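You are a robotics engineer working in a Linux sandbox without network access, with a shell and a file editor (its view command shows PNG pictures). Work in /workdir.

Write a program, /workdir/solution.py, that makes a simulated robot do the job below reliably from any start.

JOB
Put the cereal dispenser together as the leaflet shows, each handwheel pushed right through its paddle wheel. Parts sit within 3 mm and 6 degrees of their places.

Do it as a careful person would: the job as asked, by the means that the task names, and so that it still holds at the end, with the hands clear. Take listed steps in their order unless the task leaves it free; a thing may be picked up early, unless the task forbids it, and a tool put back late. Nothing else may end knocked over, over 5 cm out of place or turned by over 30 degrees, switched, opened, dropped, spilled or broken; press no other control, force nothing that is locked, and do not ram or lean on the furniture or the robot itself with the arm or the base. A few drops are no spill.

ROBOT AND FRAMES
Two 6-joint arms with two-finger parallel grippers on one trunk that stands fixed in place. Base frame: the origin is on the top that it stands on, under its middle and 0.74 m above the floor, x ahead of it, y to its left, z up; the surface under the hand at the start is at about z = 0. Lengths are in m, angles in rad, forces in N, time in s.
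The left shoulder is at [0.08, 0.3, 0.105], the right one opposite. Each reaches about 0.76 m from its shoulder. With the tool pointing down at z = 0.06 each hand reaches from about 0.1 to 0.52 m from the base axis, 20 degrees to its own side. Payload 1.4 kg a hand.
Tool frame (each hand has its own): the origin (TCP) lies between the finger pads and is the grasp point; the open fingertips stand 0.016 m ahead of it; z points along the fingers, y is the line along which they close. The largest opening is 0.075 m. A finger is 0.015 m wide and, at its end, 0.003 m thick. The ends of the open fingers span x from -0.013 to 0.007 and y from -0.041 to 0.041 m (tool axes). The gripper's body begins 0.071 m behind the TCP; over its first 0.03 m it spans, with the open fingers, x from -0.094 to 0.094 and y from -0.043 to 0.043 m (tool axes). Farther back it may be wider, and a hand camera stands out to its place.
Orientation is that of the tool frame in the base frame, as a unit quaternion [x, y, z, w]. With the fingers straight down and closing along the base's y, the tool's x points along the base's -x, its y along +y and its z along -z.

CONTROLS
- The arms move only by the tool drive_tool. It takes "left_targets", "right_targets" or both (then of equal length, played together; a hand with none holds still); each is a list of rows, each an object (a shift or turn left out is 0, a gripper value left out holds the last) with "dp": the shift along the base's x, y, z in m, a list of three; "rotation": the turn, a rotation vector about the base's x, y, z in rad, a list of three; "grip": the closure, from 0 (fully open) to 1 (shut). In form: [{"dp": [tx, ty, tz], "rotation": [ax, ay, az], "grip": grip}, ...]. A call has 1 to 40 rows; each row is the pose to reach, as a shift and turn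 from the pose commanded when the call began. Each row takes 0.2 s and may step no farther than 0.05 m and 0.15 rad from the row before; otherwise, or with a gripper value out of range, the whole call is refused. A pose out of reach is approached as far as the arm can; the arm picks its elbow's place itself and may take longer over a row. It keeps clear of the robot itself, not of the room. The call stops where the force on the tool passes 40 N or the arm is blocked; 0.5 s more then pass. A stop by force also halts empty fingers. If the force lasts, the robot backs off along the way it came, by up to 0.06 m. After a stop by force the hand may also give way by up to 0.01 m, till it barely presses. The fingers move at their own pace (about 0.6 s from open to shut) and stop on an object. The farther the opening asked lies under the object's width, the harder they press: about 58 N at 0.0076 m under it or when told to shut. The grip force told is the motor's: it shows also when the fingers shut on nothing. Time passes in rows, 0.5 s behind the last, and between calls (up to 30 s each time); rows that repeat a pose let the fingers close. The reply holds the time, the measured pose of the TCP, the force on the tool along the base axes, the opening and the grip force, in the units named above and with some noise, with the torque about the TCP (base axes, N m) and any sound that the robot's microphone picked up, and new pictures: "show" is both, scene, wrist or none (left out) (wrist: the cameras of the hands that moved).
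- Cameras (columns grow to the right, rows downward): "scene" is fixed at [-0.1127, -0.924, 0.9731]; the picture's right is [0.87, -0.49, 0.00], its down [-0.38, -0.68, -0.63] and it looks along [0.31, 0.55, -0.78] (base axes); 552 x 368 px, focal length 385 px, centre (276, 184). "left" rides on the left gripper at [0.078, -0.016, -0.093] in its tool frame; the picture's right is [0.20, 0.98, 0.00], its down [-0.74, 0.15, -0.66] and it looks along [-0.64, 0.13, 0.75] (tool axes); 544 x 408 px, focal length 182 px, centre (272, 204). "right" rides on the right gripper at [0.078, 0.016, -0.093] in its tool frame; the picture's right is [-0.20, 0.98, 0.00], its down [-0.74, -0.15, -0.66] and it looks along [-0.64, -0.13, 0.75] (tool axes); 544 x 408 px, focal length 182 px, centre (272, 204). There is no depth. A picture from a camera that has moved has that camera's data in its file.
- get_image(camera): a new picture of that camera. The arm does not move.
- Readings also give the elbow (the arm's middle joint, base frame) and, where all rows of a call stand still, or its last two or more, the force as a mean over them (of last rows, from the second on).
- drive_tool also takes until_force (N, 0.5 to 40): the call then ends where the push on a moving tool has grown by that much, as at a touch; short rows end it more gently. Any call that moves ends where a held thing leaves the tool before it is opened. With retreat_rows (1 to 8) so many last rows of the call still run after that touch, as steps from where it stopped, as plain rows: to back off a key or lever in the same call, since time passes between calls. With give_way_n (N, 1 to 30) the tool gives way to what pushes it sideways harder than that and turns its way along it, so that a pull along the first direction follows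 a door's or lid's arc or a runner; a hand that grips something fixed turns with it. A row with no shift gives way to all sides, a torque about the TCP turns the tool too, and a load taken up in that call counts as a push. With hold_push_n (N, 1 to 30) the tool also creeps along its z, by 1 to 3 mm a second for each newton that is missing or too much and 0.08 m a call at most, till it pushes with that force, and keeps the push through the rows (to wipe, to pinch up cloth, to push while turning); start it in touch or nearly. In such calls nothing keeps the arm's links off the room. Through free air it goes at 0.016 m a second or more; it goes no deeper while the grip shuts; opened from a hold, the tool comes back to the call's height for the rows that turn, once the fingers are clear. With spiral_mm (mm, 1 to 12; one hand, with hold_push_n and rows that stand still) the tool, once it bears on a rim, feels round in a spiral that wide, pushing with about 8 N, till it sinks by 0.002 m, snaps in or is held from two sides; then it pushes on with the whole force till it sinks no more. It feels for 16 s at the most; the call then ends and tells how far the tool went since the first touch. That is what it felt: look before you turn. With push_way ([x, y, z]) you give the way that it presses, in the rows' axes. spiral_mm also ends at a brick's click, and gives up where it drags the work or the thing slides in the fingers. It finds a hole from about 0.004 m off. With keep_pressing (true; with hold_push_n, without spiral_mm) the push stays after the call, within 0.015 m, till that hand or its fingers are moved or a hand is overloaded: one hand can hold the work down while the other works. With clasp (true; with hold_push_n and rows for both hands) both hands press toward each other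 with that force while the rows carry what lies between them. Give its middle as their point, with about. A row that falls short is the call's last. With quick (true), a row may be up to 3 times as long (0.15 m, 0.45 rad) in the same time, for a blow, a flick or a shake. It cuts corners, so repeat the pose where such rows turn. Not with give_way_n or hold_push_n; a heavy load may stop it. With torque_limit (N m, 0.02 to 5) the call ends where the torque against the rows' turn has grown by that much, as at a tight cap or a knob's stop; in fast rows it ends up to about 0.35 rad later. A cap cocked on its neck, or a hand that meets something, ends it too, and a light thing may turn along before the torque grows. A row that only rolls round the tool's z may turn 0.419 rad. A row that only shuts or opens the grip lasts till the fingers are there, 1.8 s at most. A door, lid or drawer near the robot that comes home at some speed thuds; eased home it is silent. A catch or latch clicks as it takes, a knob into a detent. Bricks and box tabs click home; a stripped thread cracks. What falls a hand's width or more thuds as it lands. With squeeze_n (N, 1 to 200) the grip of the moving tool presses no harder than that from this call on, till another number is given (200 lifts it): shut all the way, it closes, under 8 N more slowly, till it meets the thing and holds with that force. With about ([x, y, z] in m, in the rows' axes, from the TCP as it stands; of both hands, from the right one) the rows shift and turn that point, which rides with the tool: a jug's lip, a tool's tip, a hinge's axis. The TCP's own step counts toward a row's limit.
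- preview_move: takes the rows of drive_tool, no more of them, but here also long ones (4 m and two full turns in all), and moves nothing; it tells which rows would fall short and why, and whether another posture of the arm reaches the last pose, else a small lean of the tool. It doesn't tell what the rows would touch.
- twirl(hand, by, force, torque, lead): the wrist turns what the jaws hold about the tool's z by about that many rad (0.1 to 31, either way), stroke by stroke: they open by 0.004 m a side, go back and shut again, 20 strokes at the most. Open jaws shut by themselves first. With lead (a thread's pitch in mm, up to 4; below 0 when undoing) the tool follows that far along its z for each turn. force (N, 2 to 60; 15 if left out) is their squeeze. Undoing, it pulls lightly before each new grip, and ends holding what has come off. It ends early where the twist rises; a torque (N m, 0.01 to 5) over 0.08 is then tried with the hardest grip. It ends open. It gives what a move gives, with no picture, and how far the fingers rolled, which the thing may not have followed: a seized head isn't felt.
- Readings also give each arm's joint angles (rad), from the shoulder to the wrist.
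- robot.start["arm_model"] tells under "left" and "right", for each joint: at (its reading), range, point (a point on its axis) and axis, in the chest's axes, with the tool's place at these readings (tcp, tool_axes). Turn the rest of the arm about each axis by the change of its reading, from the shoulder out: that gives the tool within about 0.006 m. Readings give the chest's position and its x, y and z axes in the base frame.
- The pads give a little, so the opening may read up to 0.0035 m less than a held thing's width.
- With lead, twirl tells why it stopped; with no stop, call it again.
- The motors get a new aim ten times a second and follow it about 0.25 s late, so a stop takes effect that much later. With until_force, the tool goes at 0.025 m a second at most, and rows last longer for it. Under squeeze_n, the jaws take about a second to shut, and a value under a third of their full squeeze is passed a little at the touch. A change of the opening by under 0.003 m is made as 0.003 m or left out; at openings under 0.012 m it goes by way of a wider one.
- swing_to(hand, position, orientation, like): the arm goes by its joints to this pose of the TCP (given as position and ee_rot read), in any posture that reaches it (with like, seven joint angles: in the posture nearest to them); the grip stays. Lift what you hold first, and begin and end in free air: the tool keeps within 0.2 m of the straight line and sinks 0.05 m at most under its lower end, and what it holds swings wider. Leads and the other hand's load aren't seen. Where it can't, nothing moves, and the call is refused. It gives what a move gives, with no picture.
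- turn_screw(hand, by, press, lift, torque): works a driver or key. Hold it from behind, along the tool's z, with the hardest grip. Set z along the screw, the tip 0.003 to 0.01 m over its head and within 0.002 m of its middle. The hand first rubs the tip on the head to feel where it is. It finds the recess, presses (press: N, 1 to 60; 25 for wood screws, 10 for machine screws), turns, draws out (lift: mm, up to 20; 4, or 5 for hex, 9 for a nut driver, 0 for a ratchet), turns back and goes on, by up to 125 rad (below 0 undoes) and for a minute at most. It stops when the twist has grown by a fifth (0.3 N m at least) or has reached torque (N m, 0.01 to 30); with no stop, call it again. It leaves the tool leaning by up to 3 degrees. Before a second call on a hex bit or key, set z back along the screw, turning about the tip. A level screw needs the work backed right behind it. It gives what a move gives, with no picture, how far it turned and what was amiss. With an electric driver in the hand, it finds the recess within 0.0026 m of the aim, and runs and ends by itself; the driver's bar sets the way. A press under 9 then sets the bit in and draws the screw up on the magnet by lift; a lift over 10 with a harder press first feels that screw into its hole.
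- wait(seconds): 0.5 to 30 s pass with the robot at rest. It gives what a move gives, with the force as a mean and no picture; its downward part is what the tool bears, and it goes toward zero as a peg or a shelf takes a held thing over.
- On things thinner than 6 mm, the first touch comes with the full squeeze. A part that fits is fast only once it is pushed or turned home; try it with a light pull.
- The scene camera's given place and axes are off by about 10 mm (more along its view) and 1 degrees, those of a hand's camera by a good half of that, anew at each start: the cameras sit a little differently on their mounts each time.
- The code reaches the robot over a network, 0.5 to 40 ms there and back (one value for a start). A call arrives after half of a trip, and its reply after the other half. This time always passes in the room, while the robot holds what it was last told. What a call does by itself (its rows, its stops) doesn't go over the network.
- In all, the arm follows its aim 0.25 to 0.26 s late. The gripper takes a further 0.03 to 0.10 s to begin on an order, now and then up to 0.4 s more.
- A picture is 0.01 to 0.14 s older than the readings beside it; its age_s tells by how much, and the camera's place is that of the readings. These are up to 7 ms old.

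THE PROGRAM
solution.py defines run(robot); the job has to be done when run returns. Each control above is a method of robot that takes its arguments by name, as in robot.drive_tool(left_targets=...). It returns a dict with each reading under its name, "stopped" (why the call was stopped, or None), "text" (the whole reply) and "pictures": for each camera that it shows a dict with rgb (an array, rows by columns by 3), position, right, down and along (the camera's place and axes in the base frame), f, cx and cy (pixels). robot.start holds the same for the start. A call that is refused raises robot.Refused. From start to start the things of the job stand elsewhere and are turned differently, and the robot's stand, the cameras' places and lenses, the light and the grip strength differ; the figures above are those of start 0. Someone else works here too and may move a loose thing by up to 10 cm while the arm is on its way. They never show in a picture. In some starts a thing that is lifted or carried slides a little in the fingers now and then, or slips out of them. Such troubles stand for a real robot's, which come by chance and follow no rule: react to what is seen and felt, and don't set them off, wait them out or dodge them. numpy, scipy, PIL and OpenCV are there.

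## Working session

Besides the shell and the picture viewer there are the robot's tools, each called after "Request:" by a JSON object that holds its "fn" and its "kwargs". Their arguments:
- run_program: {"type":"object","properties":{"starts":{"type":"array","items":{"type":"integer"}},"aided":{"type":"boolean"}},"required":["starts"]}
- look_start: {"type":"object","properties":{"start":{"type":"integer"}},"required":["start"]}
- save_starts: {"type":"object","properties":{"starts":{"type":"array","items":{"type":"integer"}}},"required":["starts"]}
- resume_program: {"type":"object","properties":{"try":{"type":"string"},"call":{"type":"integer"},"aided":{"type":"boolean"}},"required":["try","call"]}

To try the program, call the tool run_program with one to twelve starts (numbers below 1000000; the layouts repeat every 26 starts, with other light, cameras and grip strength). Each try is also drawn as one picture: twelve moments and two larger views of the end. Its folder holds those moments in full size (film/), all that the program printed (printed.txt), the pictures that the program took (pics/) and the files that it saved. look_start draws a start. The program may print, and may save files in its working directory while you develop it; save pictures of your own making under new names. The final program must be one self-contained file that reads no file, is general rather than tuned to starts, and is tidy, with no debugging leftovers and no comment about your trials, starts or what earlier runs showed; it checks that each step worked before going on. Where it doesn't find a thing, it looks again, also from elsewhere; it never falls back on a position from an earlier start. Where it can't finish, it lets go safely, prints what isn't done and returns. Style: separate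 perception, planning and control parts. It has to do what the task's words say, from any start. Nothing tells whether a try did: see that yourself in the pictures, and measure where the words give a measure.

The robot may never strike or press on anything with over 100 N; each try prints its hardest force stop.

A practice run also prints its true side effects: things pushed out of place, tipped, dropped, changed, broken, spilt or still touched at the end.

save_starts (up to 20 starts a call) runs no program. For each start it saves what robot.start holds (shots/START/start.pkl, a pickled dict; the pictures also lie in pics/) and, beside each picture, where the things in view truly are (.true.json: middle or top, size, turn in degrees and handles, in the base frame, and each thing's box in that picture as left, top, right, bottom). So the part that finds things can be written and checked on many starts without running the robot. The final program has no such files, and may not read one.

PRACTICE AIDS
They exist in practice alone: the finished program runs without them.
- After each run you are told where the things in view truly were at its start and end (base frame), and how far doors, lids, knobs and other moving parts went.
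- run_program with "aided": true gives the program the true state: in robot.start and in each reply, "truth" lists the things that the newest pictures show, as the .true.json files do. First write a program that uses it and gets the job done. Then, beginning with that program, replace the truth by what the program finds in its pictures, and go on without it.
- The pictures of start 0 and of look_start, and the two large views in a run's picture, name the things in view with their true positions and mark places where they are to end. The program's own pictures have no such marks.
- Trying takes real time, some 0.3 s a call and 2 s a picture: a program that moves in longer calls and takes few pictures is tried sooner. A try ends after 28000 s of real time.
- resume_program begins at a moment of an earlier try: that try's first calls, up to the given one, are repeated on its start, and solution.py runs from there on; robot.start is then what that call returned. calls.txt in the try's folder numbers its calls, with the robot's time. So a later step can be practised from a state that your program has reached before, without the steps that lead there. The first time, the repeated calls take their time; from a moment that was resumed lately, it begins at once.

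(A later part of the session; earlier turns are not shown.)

```bash
cd /workdir; cat src/m_control.py src/n_handle.py
```

```text
# ======================================================================================
# Control: moving an arm and its fingers
# ======================================================================================

TREMOR = np.array([1.3, 1.0, -1.0, 1.0, 1.0, 1.0])
ROW_SHIFT, ROW_TURN, MOST_ROWS, STOP_GAP = 0.048, 0.145, 40, 1.2 * DEG


class Trouble(Exception):
    """Something did not work as planned."""


class Change(Trouble):
    """A thing has moved or slipped, so the plan no longer holds."""


class Cramped(Trouble):
    """A row came too near the robot itself, or a joint's stop."""


class DeadEnd(Exception):
    """The job cannot be finished."""


def dead_bands(q):
    """How far each joint's aim has to lead before it moves; shoulder and elbow stick more as they bear more."""
    upper = UPPER_ARM * np.sin(q[..., 1])
    fore = (rot_y(q[..., 1] + q[..., 2] - np.pi / 2) @ FOREARM)[..., 0]
    bands = np.zeros(q.shape) + [0.4, 0.45, 0.75, 1.42, 1.0, 0.78]
    bands[..., 1] += np.abs(4.5 * upper + 3.0 * fore + 0.1)
    bands[..., 2] += np.abs(2.1 * fore)
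    return bands * DEG


def paced(q, durations):
    """Resamples postures so that each step lasts one row; the durations of the given steps are in rows."""
    clock = np.r_[0, np.cumsum(durations + 1e-9)]
    ticks = np.linspace(0, clock[-1], int(np.ceil(clock[-1])) + 1)[1:]
    return np.stack([np.interp(ticks, clock, joint) for joint in q.T], 1)


class Arm:
    """Drives one arm to true poses. Its aim is the posture last commanded, as the motors read it."""

    def __init__(self, robot, world, hand):
        self.robot, self.world, self.hand, self.tool = robot, world, hand, world.tools[hand]
        self.aim, self.reply, self.vigour = self.tool.q.copy(), robot.start, np.ones(6)

    def send(self, rows, grip=None):
        base, poses = tool_pose(self.hand, self.aim), tool_pose(self.hand, rows)
        targets = [{"dp": (pose[:3, 3] - base[:3, 3]).tolist(), "rotation": rot_log(pose[:3, :3] @ base[:3, :3].T).tolist()}
                   for pose in poses]
        if grip is not None:
            targets[0]["grip"] = float(np.clip(1 - grip / WIDEST, 0, 1))
        try:
            self.reply = self.robot.drive_tool(**{self.hand + "_targets": targets})
        except self.robot.Refused as refusal:
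            raise Trouble(f"a move was refused: {refusal}") from refusal
        self.world.note(self.reply)
        self.aim = self.tool.q.copy()
        if self.reply["stopped"]:
            raise Trouble(f"the {self.hand} arm {self.reply['stopped']}")
        if "short by" in self.reply["text"]:
            raise Cramped(f"the {self.hand} arm does not reach there")
        self.aim = rows[-1].copy()

    def readings_for(self, pose):
        """The joints' readings for a true pose. Where a joint is at its stop, the tool leans rather than leave its place."""
        q, error = joints_for(self.hand, pose) - self.tool.misreading(), self.tool.misreading()
        free = (q > LOWER + STOP_GAP) & (q < UPPER - STOP_GAP)
        q = np.clip(q, LOWER + STOP_GAP, UPPER - STOP_GAP)
        for _ in range(0 if free.all() else 4):
            reached, weights = tool_pose(self.hand, q + error), 1 / spread(1, 3)
            slopes = jacobian(self.hand, q + error, reached)[:, free] * weights[:, None]
            q[free] += np.linalg.lstsq(slopes, offset(reached, pose) * weights, rcond=1e-3)[0]
        return q

    def drive(self, rows, grip=None):
        """Runs through postures, as the motors read them, with more rows where a step is too long."""
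        steps, rows = [], np.clip(rows, LOWER + STOP_GAP, UPPER - STOP_GAP)
        for a, b in zip([self.aim, *rows], rows):
            poses = tool_pose(self.hand, np.array([a, b]))
            count = int(max(apart(*poses) / ROW_SHIFT, angle_between(*poses) / ROW_TURN)) + 1
            steps += list(np.linspace(a, b, count + 1)[1:])
        for chunk in np.array_split(np.array(steps), (len(steps) - 1) // MOST_ROWS + 1):
            self.send(chunk, grip)

    def trembling(self, rows, tail, strength=1.0):
        """Adds the small to and fro that frees the joints from their friction, dying away over the tail."""
        sizes = strength * np.r_[np.full(len(rows), 1.65), np.linspace(1.95, 1.05, tail), 0]
        rows = np.concatenate([rows, np.repeat(rows[-1:], tail + 1, 0)])
        return rows + (sizes * (-1) ** np.arange(len(rows)))[:, None] * TREMOR * self.vigour * dead_bands(rows)

    def learn_from_rest(self):
        """In free air and after a tremor the arm should rest where it is aimed; a joint that stuck needs more vigour."""
        errors = self.tool.q - self.aim
        self.vigour = np.clip(self.vigour + 0.15 * ramp(np.abs(errors), 0.25 * DEG, 0.5 * DEG) - 0.03, 0.95, 1.35)
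        self.aim += 0.6 * errors

    def travel(self, path, body, grip=None, settle=False):
        """Follows true postures, slower where little room is left and toward the ends."""
        q = dense(path, 0.006)
        poses = tool_pose(self.hand, q)
        turns_by = angle_between(poses[1:], poses[:-1])
        strides = np.maximum(apart(poses[1:], poses[:-1]), 0.2 * turns_by)
        gone = np.cumsum(strides)
        speeds = np.minimum(np.clip(0.8 * body.clearance(q[1:]), 0.011, 0.04), 0.01 + 0.6 * np.minimum(gone, gone[-1] - gone))
        rows = paced(q, np.maximum(strides / speeds, np.maximum(turns_by, np.abs(np.diff(q, axis=0)).max(1)) / 0.125))
        lead = 0.8 * dead_bands(rows) * np.tanh(np.diff(rows, axis=0, prepend=q[:1]) / 0.006)
        rows = rows - self.tool.misreading()
        self.drive(np.concatenate([rows + lead, self.trembling(rows[-1:], 7) if settle else rows[-1:] + lead[-1:]]), grip)
        self.aim = np.clip(self.aim, self.tool.q - 3 * DEG, self.tool.q + 3 * DEG)
        if settle:
            self.learn_from_rest()

    def glide(self, targets, step=4 * MM, tail=8, free=True):
        """Moves the tool straight through true poses, freed from friction."""
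        poses = [self.tool.pose()]
        for target in targets:
            start = poses[-1]
            count = int(max(apart(start, target), 0.12 * angle_between(start, target)) / step) + 1
            poses += [blend(start, target, share) for share in np.linspace(0, 1, count + 1)[1:]]
        rows = np.array([self.readings_for(pose) for pose in poses[1:]])
        lead = 0.2 * dead_bands(rows) * np.tanh(np.diff(rows, axis=0, prepend=self.tool.q[None]) / 0.006)
        lead[-1] = 0
        try:
            self.drive(self.trembling(rows + lead, tail))
        except Cramped:
            self.drive(self.trembling(rows[np.argmin(norm(rows - self.aim)):], tail, 0.45))
        if free:
            if apart(self.tool.pose(), poses[-1]) > 6 * MM and norm(self.reply[self.hand + "_contact_force"]) > 12:
                raise Trouble(f"the {self.hand} hand has met something")
            self.learn_from_rest()

    def spiral(self, target, along, inner, outer):
        """Leads the tool once round a true pose, ever wider and back to it, across the way along which it presses."""
        count = int(3.5 * (inner + outer) / (1.6 * MM)) + 2
        radii = np.r_[np.linspace(inner, outer, count), outer / 2, 0]
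        angles = np.r_[np.linspace(0, 7, count), 7.5, 0]
        shifts = radii[:, None] * np.c_[np.cos(angles), np.sin(angles)] @ np.linalg.svd(along[None])[2][1:]
        self.drive(self.trembling(joints_for(self.hand, shifted(target, shifts)) - self.tool.misreading(), 2))

    def haul(self, path):
        """Moves the tool along true poses against a drag, aiming ahead by as much as the soft joints give."""
        lead, k = np.zeros(6), 0
        for _ in range(len(path) + 8):
            wanted = self.readings_for(path[k])
            self.drive(np.linspace(self.aim, wanted + lead, 4)[1:])
            lead = np.clip(lead + 0.7 * (wanted - self.tool.q), -22 * DEG, 22 * DEG)
            behind = apart(self.tool.pose(), path[k])
            if k == len(path) - 1 and behind < 4 * MM:
                break
            k = min(k + (behind < 0.012), len(path) - 1)

    def relax(self):
        count = int(np.abs(self.aim - self.tool.q).max() / (3 * DEG)) + 1
        self.drive(np.linspace(self.aim, self.tool.q, count + 1)[1:])

    def grip(self, opening):
        self.send(self.aim[None], opening)


# ======================================================================================
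# Control: taking a part, putting it in its place and checking that it is there
# ======================================================================================

PRESS = 2.5 * MM


class Hand:
    """One arm, guided by the eyes."""

    def __init__(self, robot, world, eyes, name):
        self.world, self.eyes, self.name = world, eyes, name
        self.arm, self.tool = Arm(robot, world, name), world.tools[name]
        self.gripped = None

    def look(self, watched=()):
        return self.eyes.look(self.name, watched)

    def body(self, opening=0.0):
        """The arm, with what it holds, in the room as it is now."""
        idle = self.world.tools[other(self.name)]
        room = Room(self.world.layout(), self.world.rests + arm_boxes(idle.hand, idle.joints()))
        load = [carry(part.local, part.kind.skin) for part in self.world.known() if part.parent is self.tool]
        return Body(self.tool, room, max(opening, self.tool.opening), *load)

    def go(self, goal, grip=None, settle=False, short=0.0):
        """Goes to a tool pose, or stops that far short of it. Tells whether there was a way to go."""
        body = self.body(grip or 0.0)
        path = Route(body, self.tool.joints(), joints_for(self.name, goal)).find()
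        if path is None:
            raise Trouble(f"the {self.name} arm finds no clear way")
        path = dense(path, 0.01)
        count = np.flatnonzero(apart(tool_pose(self.name, path), goal) >= short).max(initial=0)
        if count:
            self.arm.travel(path[:count + 1], body, grip, settle)
        return count > 0

    def park(self):
        if np.abs(self.tool.joints() - PARKED[self.name]).max() > 8 * DEG:
            self.go(tool_pose(self.name, PARKED[self.name]))

    def rise(self):
        """Goes straight up from the start, over everything that stands on the table."""
        start = self.tool.pose()
        outward = unit((start[:3, 3] - arm_root(self.name)) * [1, 1, 0])
        pitched = rot_exp(np.cross(outward, UP) * 22 * DEG) @ start[:3, :3]
        poses = np.array([start, shifted(start, 0.015 * UP), frame(start[:3, 3] + 0.1 * UP - 0.04 * outward, pitched)])
        self.arm.travel(joints_for(self.name, poses), self.body())

    def withdraw(self, shift):
        self.arm.glide([shifted(self.tool.pose(), shift)], step=5 * MM, tail=3, free=False)

    def confirm(self, part, expected):
        """Makes sure that a part still lies where the plan has it. Tells whether it showed."""
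        sight = self.look([part])
        if part.misses or not part.known:
            raise Change(f"the {part.name} is not where it was")
        part.relabel(part.pose(), expected)
        if apart(part.pose(), expected) > 0.012 or angle_between(part.pose(), expected) > 10 * DEG:
            raise Change(f"the {part.name} has moved")
        return part in sight.fits

    def approach(self, part, hold):
        """Brings the open hand over a part, with a look from a safe distance on the way."""
        relative = inverse(hold.place.pose) @ hold.tool
        hover = lambda: shifted(part.pose() @ relative, hold.back)
        if self.go(hover(), hold.grasp.opening, short=0.08):
            self.confirm(part, hold.place.pose)
        self.go(hover(), hold.grasp.opening, settle=True)
        for _ in range(3):
            if not self.confirm(part, hold.place.pose):
                raise Trouble(f"the {part.name} does not show from above")
            if apart(self.tool.pose(), hover()) < 6 * MM:
                break
            self.arm.glide([hover()])
        return hover(), part.pose() @ relative

    def close_on(self, part, hover, target, grasp):
        self.arm.glide([hover, target], step=5 * MM)
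        if apart(self.tool.pose(), target) > 1.5 * MM:
            self.arm.glide([target])
        self.arm.grip(0.0)
        if abs(self.tool.opening + 1.2 * MM - grasp.width) > 4 * MM:
            raise Trouble(f"the fingers did not close on the {part.name} as they should")

    def take(self, part, hold):
        hover, target = self.approach(part, hold)
        try:
            self.close_on(part, hover, target, hold.grasp)
        except Trouble:
            self.arm.relax()
            self.arm.grip(hold.grasp.opening)
            self.withdraw(hover[:3, 3] - self.tool.pose()[:3, 3])
            raise
        variants = part.kind.symmetries @ hold.grasp.pose
        actual = inverse(part.pose()) @ self.tool.pose()
        nominal = variants[np.argmin(angle_between(variants, actual) + 10 * apart(variants, actual))]
        grasp = nudged(nominal, offset(nominal, actual) * [1, 0, 1, 0, 1, 0])
        part.put(self.tool, inverse(grasp), spread((2, 0.7, 2), (1.5, 3, 1.5)))
        part.grasp, self.gripped = hold.grasp, self.tool.opening
        self.withdraw(hold.place.way)
        self.watch_held(part)

    def watch_held(self, part, others=()):
        """Sees how a part sits in the fingers now, and whether some others have moved. Tells what showed."""
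        part.loosen(spread((0.5, 0.2, 0.5), (0.3, 0.6, 0.3)))
        sight = self.look([part, *others])
        if part.misses == 1:
            sight = self.look([part, *others])
        if self.has_lost(part):
            raise Change(f"the {part.name} has slipped out of the fingers")
        return sight.fits

    def has_lost(self, part):
        return self.tool.opening < self.gripped - 5 * MM or (part.misses > 1 and self.tool.opening < 0.5 * self.gripped + 0.3 * MM)

    def carry_near(self, part, place):
        """Carries a part toward its place, and makes sure from a safe distance that nothing has moved there."""
        supports = [(support, support.pose()) for support in place.supports]
        if self.go(shifted(place.pose, place.way) @ inverse(part.local), short=0.11):
            self.eyes.look("scene")
            self.watch_held(part, place.supports[-1:])
        if any(not support.known or apart(support.pose(), pose) > 0.015 for support, pose in supports):
            raise Change("the stand has moved")

    def vantage(self, part, seat):
        """A tool pose near the front of a seat from which its supports show past the held part, and whether they will."""
        front, body = seat.pose_at(norm(seat.way)) @ inverse(part.local), self.body()
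        draws = np.random.default_rng(0).uniform(-1, 1, (2, 120, 3))
        tilts = Rotation.from_rotvec(draws[0] * np.linspace(-0.3, 0.55, 120).clip(0)[:, None]).as_matrix()
        poses = frame(front[:3, 3] + draws[1] * [0.065, 0.065, 0.02] + 0.035 * UP, tilts @ front[:3, :3])
        q = joints_for(self.name, poses)
        poses = poses[(body.spare(q) > 0.1) & (body.clearance(q) > 0.02)]
        shown = np.array([self.eyes.would_show(self.name, pose, seat.place().supports).sum() for pose in poses])
        for k in np.argsort(1500 * apart(poses, front) + 200 * angle_between(poses, front) - 80 * np.sqrt(np.minimum(shown, 200) / 30)):
            if Route(body, *joints_for(self.name, np.array([poses[k], front]))).is_straight(0.01):
                return poses[k], shown[k] > 60
        return front, False

    def align(self, part, seat):
        """Brings a held part right in front of its seat, looking and correcting in turn, and asking less each time."""
        ready = seat.depth + 3 * MM
        for slack in np.geomspace(1, 3.5, 14) * MM:
            self.arm.glide([seat.pose_at(ready) @ inverse(part.local)])
            across, along = seat.misfit(ready)
            if across < slack and abs(along) < 2 * slack:
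                self.watch_held(part)
                if part.misses > 1:
                    raise Trouble(f"it does not show how the {part.name} sits in the fingers")
                across, along = seat.misfit(ready)
                if across < 1.2 * slack and abs(along) < 3 * slack:
                    return
        raise Trouble(f"the {part.name} does not come in line with its place")

    def press(self, part, seat, aside, gap, snug, enough):
        """Moves a held part on till that gap is left, feeling round where it bears on a rim. Tells if it got there."""
        target = lambda beyond: shifted(seat.pose_at(gap or -beyond), aside * (gap > 0)) @ inverse(part.local)
        self.arm.glide([target(PRESS)], step=2 * MM, tail=5, free=False)
        for inner, (outer, beyond) in zip([1 * MM, *seat.feels[:, 0]], seat.feels):
            if seat.misfit(gap)[1] < snug:
                break
            self.arm.spiral(target(beyond), seat.direction(), inner, outer)
        self.watch_held(part)
        return seat.misfit(gap)[1] < enough

    def nest(self, part, seat):
        """Sets a part between low rails: the corner by the hand first, well inside, then against the rails, then flat."""
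        half = np.abs(part.kind.skin).max(0)[:2] / MM
        sides = np.where(inverse(part.local)[:2, 3] < 0, -1, 1)
        corner = at(*sides * half)

        def target(outward, height, rise):
            slopes = sides * rise / (2 * half)
            tipped = corner @ at(*sides * outward, height, rot_x(-slopes[1]) @ rot_y(slopes[0])) @ inverse(corner)
            return seat.pose() @ tipped @ inverse(part.local)

        for step in ((-5, 8, 7.5), (-5, -4.5, 7.5), (4.5, -4.5, 7.5), (4, -4, 0), (0, -3, 0)):
            self.arm.glide([target(*step)], step=2 * MM, tail=3, free=False)
        self.watch_held(part)
        return seat.misfit(0.0)[1] < seat.slack

    def engage(self, part, seat):
        """Takes a part from right in front of its seat into it. A leaning tool gives way outward, so it aims inward."""
        if not len(seat.feels):
            return self.nest(part, seat)
        aside = seat.next_aim() - seat.shallow * 2.5 * MM * self.tool.pose()[:3, 2] * [1, 1, 0]
        return all(self.press(part, seat, aside, *stage) for stage in seat.stages())

    def insert(self, part, seat):
        front, supports = lambda: seat.pose_at(norm(seat.way)) @ inverse(part.local), seat.place().supports
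        vantage, in_sight = self.vantage(part, seat)
        self.go(vantage)
        if not set(supports) & set(self.watch_held(part, supports[-1:])) and in_sight:
            raise Trouble(f"the place for the {part.name} does not show")
        self.go(front(), settle=True)
        for _ in range(3):
            self.align(part, seat)
            if self.engage(part, seat):
                return
            self.withdraw((seat.depth + 3 * MM - seat.misfit(0.0)[1]) * seat.direction())
        seat.support.suspect = True
        self.arm.glide([front()], tail=3)
        raise Trouble(f"the {part.name} does not go in")

    def centre(self, part, seat):
        """Draws the parts under a seated one back to the middle of their play."""
        if seat.shallow and norm(seat.off_centre()) > 0.8 * MM:
            self.arm.glide([shifted(seat.pose_at(-1 * MM), -seat.off_centre()) @ inverse(part.local)], tail=6, free=False)

    def set_down(self, part, place):
        tool = lambda shift: shifted(place.pose, shift) @ inverse(part.local)
        self.go(tool(place.way))
        self.watch_held(part)
        self.arm.glide([tool(place.way / 3), tool(-1.5 * MM * UP)], tail=4, free=False)
        if (part.pose() - place.pose)[2, 3] > 6 * MM:
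            self.withdraw(place.way)
            raise Trouble(f"the {part.name} does not come down on the table")

    def slide(self, part, place):
        """Draws a heavy part over the table."""
        start = level(part.pose(), part.kind)
        count = int(max(apart(start, place.pose), part.kind.radius * angle_between(start, place.pose)) / 0.01) + 1
        self.arm.haul([blend(start, place.pose, k / count) @ inverse(start) @ self.tool.pose() for k in range(1, count + 1)])
        part.loosen(spread((3, 1, 3), (2, 6, 2)))
        self.watch_held(part)

    def let_go(self, part, seat):
        self.arm.relax()
        self.arm.grip(part.grasp.release())
        if seat:
            part.put(seat.support.part, seat.local, seat.play)
            seat.support.part.loosen(spread((1, 1, 0), (0, 0, 0.3)))
        else:
            part.lay(level(part.pose(), part.kind), 5, 4)

    def put(self, part, hold, seat):
        """Brings a held part to its place and lets go. Tells whether it then showed."""
        if seat:
            self.carry_near(part, hold.place)
            self.insert(part, seat)
            self.centre(part, seat)
        elif hold.place.way.any():
            self.carry_near(part, hold.place)
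            self.set_down(part, hold.place)
        else:
            self.slide(part, hold.place)
        self.let_go(part, seat)
        self.withdraw(hold.back)
        return part in self.look([part]).fits


def level(pose, kind):
    """The resting pose nearest to a pose."""
    lies = np.concatenate([lie @ kind.symmetries for lie in kind.lies])
    lie = lies[np.argmax(lies[:, 2, :3] @ pose[2, :3])]
    turn = pose[:3, :3] @ lie[:3, :3].T
    flat = rot_z(np.arctan2(turn[1, 0] - turn[0, 1], turn[0, 0] + turn[1, 1]))
    return frame(np.r_[pose[:2, 3], lie[2, 3]], flat @ lie[:3, :3])
```

```bash
cd /workdir; cat src/p_job.py src/f_world.py
```

```text
# ======================================================================================
# The job: looking round, moving one part after the other, and coping with troubles
# ======================================================================================

SURVEY = {"left": (-55, -10), "right": (65, 25, -25, -70)}
WHOLE_TABLE = np.mgrid[0.08:0.5:0.05, -0.85:0.36:0.05, 0.02:1].reshape(3, -1).T
MOST_STEPS, DOUBTFUL = 70, 0.95


class Job:
    def __init__(self, robot):
        self.world = World(robot.start)
        self.eyes = Eyes(robot, self.world)
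        self.hands = {name: Hand(robot, self.world, self.eyes, name) for name in SIDES}
        self.planner = None
        for camera in ("scene", "left", "right"):
            self.eyes.study(camera, robot.start["pictures"][camera])

    def survey(self):
        for hand in self.hands.values():
            hand.rise()
        for name, azimuths in SURVEY.items():
            for k, azimuth in enumerate(azimuths):
                lookout = tool_pose(name, posture(name, azimuth * DEG, np.array(0.17), np.array(0.205), 20 * DEG))
                self.hands[name].go(lookout, WIDEST * (1 - k % 2 * 0.6))
                self.hands[name].look()
            self.hands[name].park()
        self.eyes.look("scene")
        self.search()
        self.world.drop_spares()
        self.world.rests = [(part.pose() @ at(0, 28, -7), (16, 7, 10)) for part in self.world.known() if "handwheel" in part.name]
        self.planner = Planner(self.world)

    def look_from(self, candidates, visited, watched=()):
        """Looks from the first of the lookouts that a hand gets to."""
        for _, name, pose in candidates[:3]:
            visited.append((name, pose))
            with suppress(Trouble):
                self.hands[other(name)].park()
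                self.hands[name].go(pose, WIDEST)
                return self.hands[name].look(watched).fits
        return {}

    def search(self):
        """Looks from one place after another for the parts whose places are not known."""
        visited = []
        for count in range(1, 15):
            if not self.world.missing():
                break
            nearness = [np.exp(-(norm((WHOLE_TABLE - part.middle())[:, :2]) / (0.06 if part.known else 0.12)) ** 2)
                        for part in self.world.missing() if part.pose()[:2, 3].any()]
            odds = sum(near / (near.sum() + 0.1) for near in nearness) + np.full(len(WHOLE_TABLE), 0.25 / len(WHOLE_TABLE))
            self.look_from(lookouts(self.world, WHOLE_TABLE, odds, visited), visited)
            if count % 4 == 0:
                self.eyes.look("scene")

    def inspect(self, seats, visited):
        """Looks at seated parts from where they show best. Tells which of them showed."""
        parts = [seat.part for seat in seats]
        near = lookouts(self.world, np.array([part.middle() for part in parts]), np.ones(len(parts)), visited)[:40]
        shown = lambda entry: entry[0] * np.minimum(self.eyes.would_show(*entry[1:], parts), 120).sum()
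        return set(self.look_from(sorted(near, key=shown, reverse=True), visited, parts))

    def verify(self, seat, shown):
        """Looks again at a part that did not show in its seat, or seemed to be off it, and reopens the seat if it is."""
        part, visited, seat.suspect = seat.part, [], False
        for _ in range(3):
            if shown and len(visited) >= (2 if seat.fault() > DOUBTFUL else seat.shallow):
                break
            shown = part in self.inspect([seat], visited)
        if not shown and part.misses > 2:
            part.lose()
            raise Change(f"the {part.name} is not in its place")
        seat.sound = seat.fault() < DOUBTFUL
        if not seat.sound and part.times_moved < MOST_MOVES:
            part.unseat()
            raise Change(f"the {part.name} does not sit right")

    def carry_out(self, move):
        hand, part, hold = self.hands[move.put.hand], move.part, move.take
        self.hands[other(hand.name)].park()
        try:
            if not part.held():
                hand.take(part, move.take)
            hold = move.put
            put = move.put if part is self.planner.stand else self.planner.as_held(move)
            if put is None:
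                raise Trouble(f"the {part.name} cannot be put there as it is held")
            part.relabel(put.tool @ part.local, put.place.pose)
            shown = hand.put(part, put, move.seat)
        except Change:
            raise
        except Trouble:
            self.world.setbacks.append(hold)
            raise
        part.times_moved += 1
        if move.seat:
            self.verify(move.seat, shown)

    def recover(self):
        """After a trouble, finds out whether the hands still have what they held."""
        for part in self.world.held():
            hand = self.hands[part.parent.hand]
            hand.look([part])
            hand.look([part])
            if hand.has_lost(part):
                part.lose()
            elif part is self.planner.stand:
                with suppress(Trouble):
                    hand.let_go(part, None)
        self.eyes.look("scene")

    def last_check(self):
        """Looks over the whole dispenser, and again at each part on its outside that seems to have shifted."""
        seats, visited, shown = self.planner.seats, [], set()
        for _ in range(3):
            shown |= self.inspect([seat for seat in seats if seat.part not in shown and seat.part.name != "paddle wheel"] or seats, visited)
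        for seat in seats:
            if "lid" in seat.part.name or "handwheel" in seat.part.name:
                self.verify(seat, seat.part in shown)

    def step(self):
        """Does the next thing that is to be done. Tells whether there was one."""
        if not self.world.held():
            self.search()
            for seat in self.planner.seats:
                if seat.suspect and seat.taken() and not any(part.parent is seat.part for part in self.world.parts):
                    self.verify(seat, False)
        if not self.planner.open_seats():
            self.last_check()
            return False
        move = self.planner.next_move()
        if move is None:
            raise DeadEnd(f"the hands find no way to put the {self.planner.open_seats()[0].part.name} in")
        self.carry_out(move)
        return True

    def assemble(self):
        self.survey()
        for _ in range(MOST_STEPS):
            try:
                if not self.step():
                    return
            except Trouble as trouble:
                print(f"Trying again, as {trouble}.")
                self.recover()
        raise DeadEnd("too many attempts have failed")

    def finish(self):
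        """Lays down what is still held, takes the hands away and tells what is not done."""
        for _ in range(3):
            for part in self.world.held():
                move = next(filter(self.planner.has_routes, self.planner.lay_down(part)), None)
                if move:
                    with suppress(Trouble):
                        self.carry_out(move)
        for hand in self.hands.values():
            with suppress(Trouble):
                hand.park()
        if self.planner is None:
            print("Not done: nothing has been put together.")
            return
        undone = [seat.part.name for seat in self.planner.seats if not (seat.taken() and seat.sound)]
        print(f"Not done, or not in its place: {', '.join(undone)}." if undone else "The dispenser is put together.")


def run(robot):
    job = Job(robot)
    try:
        job.assemble()
    except (DeadEnd, Trouble) as reason:
        print(f"Stopping, as {reason}.")
    finally:
        job.finish()


# ======================================================================================
# Perception: what is believed about the arms, the cameras and the parts (a Kalman filter)
# ======================================================================================

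class Belief:
    """The joint covariance of the errors of everything that is estimated."""

    def __init__(self):
        self.covariance, self.members = np.zeros((0, 0)), []

    def enrol(self, member, deviations):
        start = len(self.covariance)
        self.covariance = np.pad(self.covariance, (0, len(deviations)))
        self.members.append(member)
        slots = slice(start, len(self.covariance))
        self.covariance[slots, slots] = np.diag(deviations ** 2)
        return slots

    def change(self, slots, mapping, added):
        self.covariance[slots] = mapping @ self.covariance[slots]
        self.covariance[:, slots] = self.covariance[:, slots] @ mapping.T
        self.covariance[slots, slots] += added

    def doubt(self, twists, floor):
        return twists @ self.covariance @ twists.T + np.diag(floor ** 2)

    def learn(self, twists, fit, floor):
        weights, pull = fit.likelihood()
        gain = self.covariance @ twists.T @ np.linalg.inv(np.eye(6) + weights @ self.doubt(twists, floor))
        self.covariance -= gain @ weights @ twists @ self.covariance
        self.covariance = (self.covariance + self.covariance.T) / 2
        change = gain @ pull
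        for member in self.members:
            member.correct(change[member.slots])


class Node:
    """A pose that is estimated relative to its parent, or to the robot's base if it has none."""

    def __init__(self, belief, parent, local, deviations):
        self.belief, self.parent, self.local = belief, parent, local
        self.slots = belief.enrol(self, deviations)

    def pose(self):
        return self.local if self.parent is None else self.parent.pose() @ self.local

    def twists(self):
        """The twist of this pose, in its own axes, for each of the belief's errors."""
        if self.parent is None:
            out = np.zeros((6, len(self.belief.covariance)))
        else:
            out = adjoint(inverse(self.local)) @ self.parent.twists()
        out[:, self.slots] += np.eye(6)
        return out

    def correct(self, change):
        self.local = nudged(self.local, change)

    def looseness(self, deviations):
        """The covariance of a doubt given in the parent's axes; what a tool holds turns about the fingers."""
        back = inverse(self.local)
        root = adjoint(back if isinstance(self.parent, Tool) else turned(back[:3, :3])) * deviations
        return root @ root.T

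    def loosen(self, deviations, kept=1.0):
        self.belief.change(self.slots, kept * np.eye(6), self.looseness(deviations))

    def put(self, parent, local, deviations):
        self.parent, self.local = parent, local
        self.loosen(deviations, kept=0.0)


class Tool:
    """Where a tool truly is: its joints read wrong by a fixed part and by one that changes with posture."""

    FIXED = np.array([1.5, 1.5, 1.5, 1.8, 1.8, 2.5]) * DEG
    CHANGING = np.array([0.2, 0.3, 0.3, 0.35, 0.35, 0.35]) * DEG

    def __init__(self, belief, hand, q, opening):
        self.belief, self.hand, self.q, self.opening = belief, hand, q, opening
        self.errors = np.zeros(12)
        self.slots = belief.enrol(self, np.r_[self.FIXED, self.CHANGING])

    def misreading(self):
        return self.errors[:6] + self.errors[6:]

    def joints(self):
        return self.q + self.misreading()

    def pose(self):
        return tool_pose(self.hand, self.joints())

    def spare(self, q):
        """The joints' room in a true posture; their stops go by the readings."""
        return joint_room(q - self.misreading())

    def twists(self):
        out = np.zeros((6, len(self.belief.covariance)))
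        out[:, self.slots] = np.tile(jacobian(self.hand, self.joints(), self.pose()), 2)
        return out

    def correct(self, change):
        self.errors += change

    def moved(self, q, opening):
        kept = np.exp(-min(0.02, 4 * norm(q - self.q)) - norm(q - self.q) / 1.2)
        self.errors[6:] *= kept
        changing = slice(self.slots.start + 6, self.slots.stop)
        self.belief.change(changing, kept * np.eye(6), np.diag(self.CHANGING ** 2 * (1 - kept ** 2)))
        self.q, self.opening = q, opening


class Part(Node):
    """A part of the dispenser. Its parent is the tool that holds it or the part that it sits on."""

    def __init__(self, belief, name, kind):
        super().__init__(belief, None, at(), np.zeros(6))
        self.name, self.kind, self.known = name, kind, False
        self.misses = self.sightings = self.credit = self.holes_seen = self.times_moved = 0
        self.grasp, self.fallen = None, False

    def held(self):
        return isinstance(self.parent, Tool)

    def seated(self):
        return isinstance(self.parent, Part)

    def middle(self):
        return carry(self.pose(), self.kind.middle)

    def lay(self, pose, shift, turn):
        """Believes the part to lie on the table, within that many millimetres and degrees."""
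        self.put(None, pose, spread((shift, shift, 0.3), (0.3, 0.3, turn)))
        self.known, self.misses = True, 0

    def unseat(self):
        """Believes the part to hang loosely where it is."""
        self.put(None, self.pose(), spread(2, 2))

    def lose(self):
        """Believes the part to have fallen from where it was."""
        self.put(None, self.pose(), spread(50, 30))
        self.known, self.fallen = False, True

    def relabel(self, pose, wanted):
        """Takes that one of its alike orientations which brings the pose nearest to the wanted one."""
        self.turn_axes(self.kind.symmetries[np.argmin(angle_between(pose @ self.kind.symmetries, wanted))])

    def turn_axes(self, turn):
        self.local = self.local @ turn
        self.belief.change(self.slots, adjoint(inverse(turn)), 0.0)

    def overlaps(self, other):
        points = carry(inverse(other.pose()) @ self.pose(), self.kind.skin)
        low, high = other.kind.skin.min(0) + 4 * MM, other.kind.skin.max(0) - 4 * MM
        return np.mean(np.all((points > low - [0, 0, 0.01]) & (points < high), 1)) > 0.12


def joints_read(reply, hand):
    """The posture as the motors read it; the tool's pose tells it more steadily than the joints' angles."""
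    return joints_for(hand, frame(reply[hand + "_position"], Rotation.from_quat(reply[hand + "_ee_rot"]).as_matrix()))


SPARE_HOPPERS = 2


class World:
    """Everything that is believed. At first it has room for more hoppers than there are, as they are easily mistaken."""

    def __init__(self, start):
        self.belief = Belief()
        self.tools = {hand: Tool(self.belief, hand, joints_read(start, hand), start[hand + "_finger_gap"]) for hand in SIDES}
        self.cameras = {"scene": Node(self.belief, None, View(start["pictures"]["scene"]).told_pose, spread((9, 9, 15), 1.0))}
        for hand, tool in self.tools.items():
            mount = inverse(tool.pose()) @ View(start["pictures"][hand]).told_pose
            self.cameras[hand] = Node(self.belief, tool, mount, spread((4.5, 4.5, 7), 0.55))
        chute, paddle, hopper = chute_kind(), paddle_kind(), hopper_kind()
        kinds = [("stand", stand_kind()), ("tray", tray_kind()), ("bridge", bridge_kind())]
        for colour in ("orange", "green"):
            kinds += [("chute", chute), ("paddle wheel", paddle), ("hopper", hopper),
                      (colour + " handwheel", handwheel_kind(colour)), (colour + " lid", lid_kind(colour))]
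        self.parts = [Part(self.belief, name, kind) for name, kind in kinds + SPARE_HOPPERS * [("hopper", hopper)]]
        self.rests, self.setbacks, self.bare_spots, self.caution = [], [], [], 1.0

    def note(self, reply):
        for hand, tool in self.tools.items():
            tool.moved(joints_read(reply, hand), reply[hand + "_finger_gap"])

    def named(self, name):
        return [part for part in self.parts if part.name == name]

    def known(self):
        return [part for part in self.parts if part.known]

    def held(self):
        return [part for part in self.parts if part.held()]

    def forget(self, part):
        """Notes that a hand's camera has not found a part where it was believed to lie."""
        part.known = False
        self.bare_spots.append((part.kind, part.pose()))

    def drop_doubles(self):
        """Where two alike parts are believed to lie in one place, one of them has yet to be found."""
        for pair in combinations([part for part in self.known() if part.parent is None], 2):
            if pair[0].kind is pair[1].kind and norm(pair[0].middle() - pair[1].middle()) < 0.6 * pair[0].kind.radius:
                min(pair, key=lambda part: part.credit).known = False

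    def best_hoppers(self):
        return sorted(self.named("hopper"), key=lambda part: -part.credit * part.known)[:2]

    def drop_spares(self):
        self.parts = [part for part in self.parts if part.name != "hopper" or part in self.best_hoppers()]

    def missing(self):
        """The parts whose places are not known for sure."""
        parts = [part for part in self.parts if part.name != "hopper"] + self.best_hoppers()
        return [part for part in parts if not part.known or part.misses and part.parent is None or part.sightings < 1 + part.kind.shape.clear]

    def layout(self):
        return {part: part.pose() for part in self.known() if not part.held()}
```

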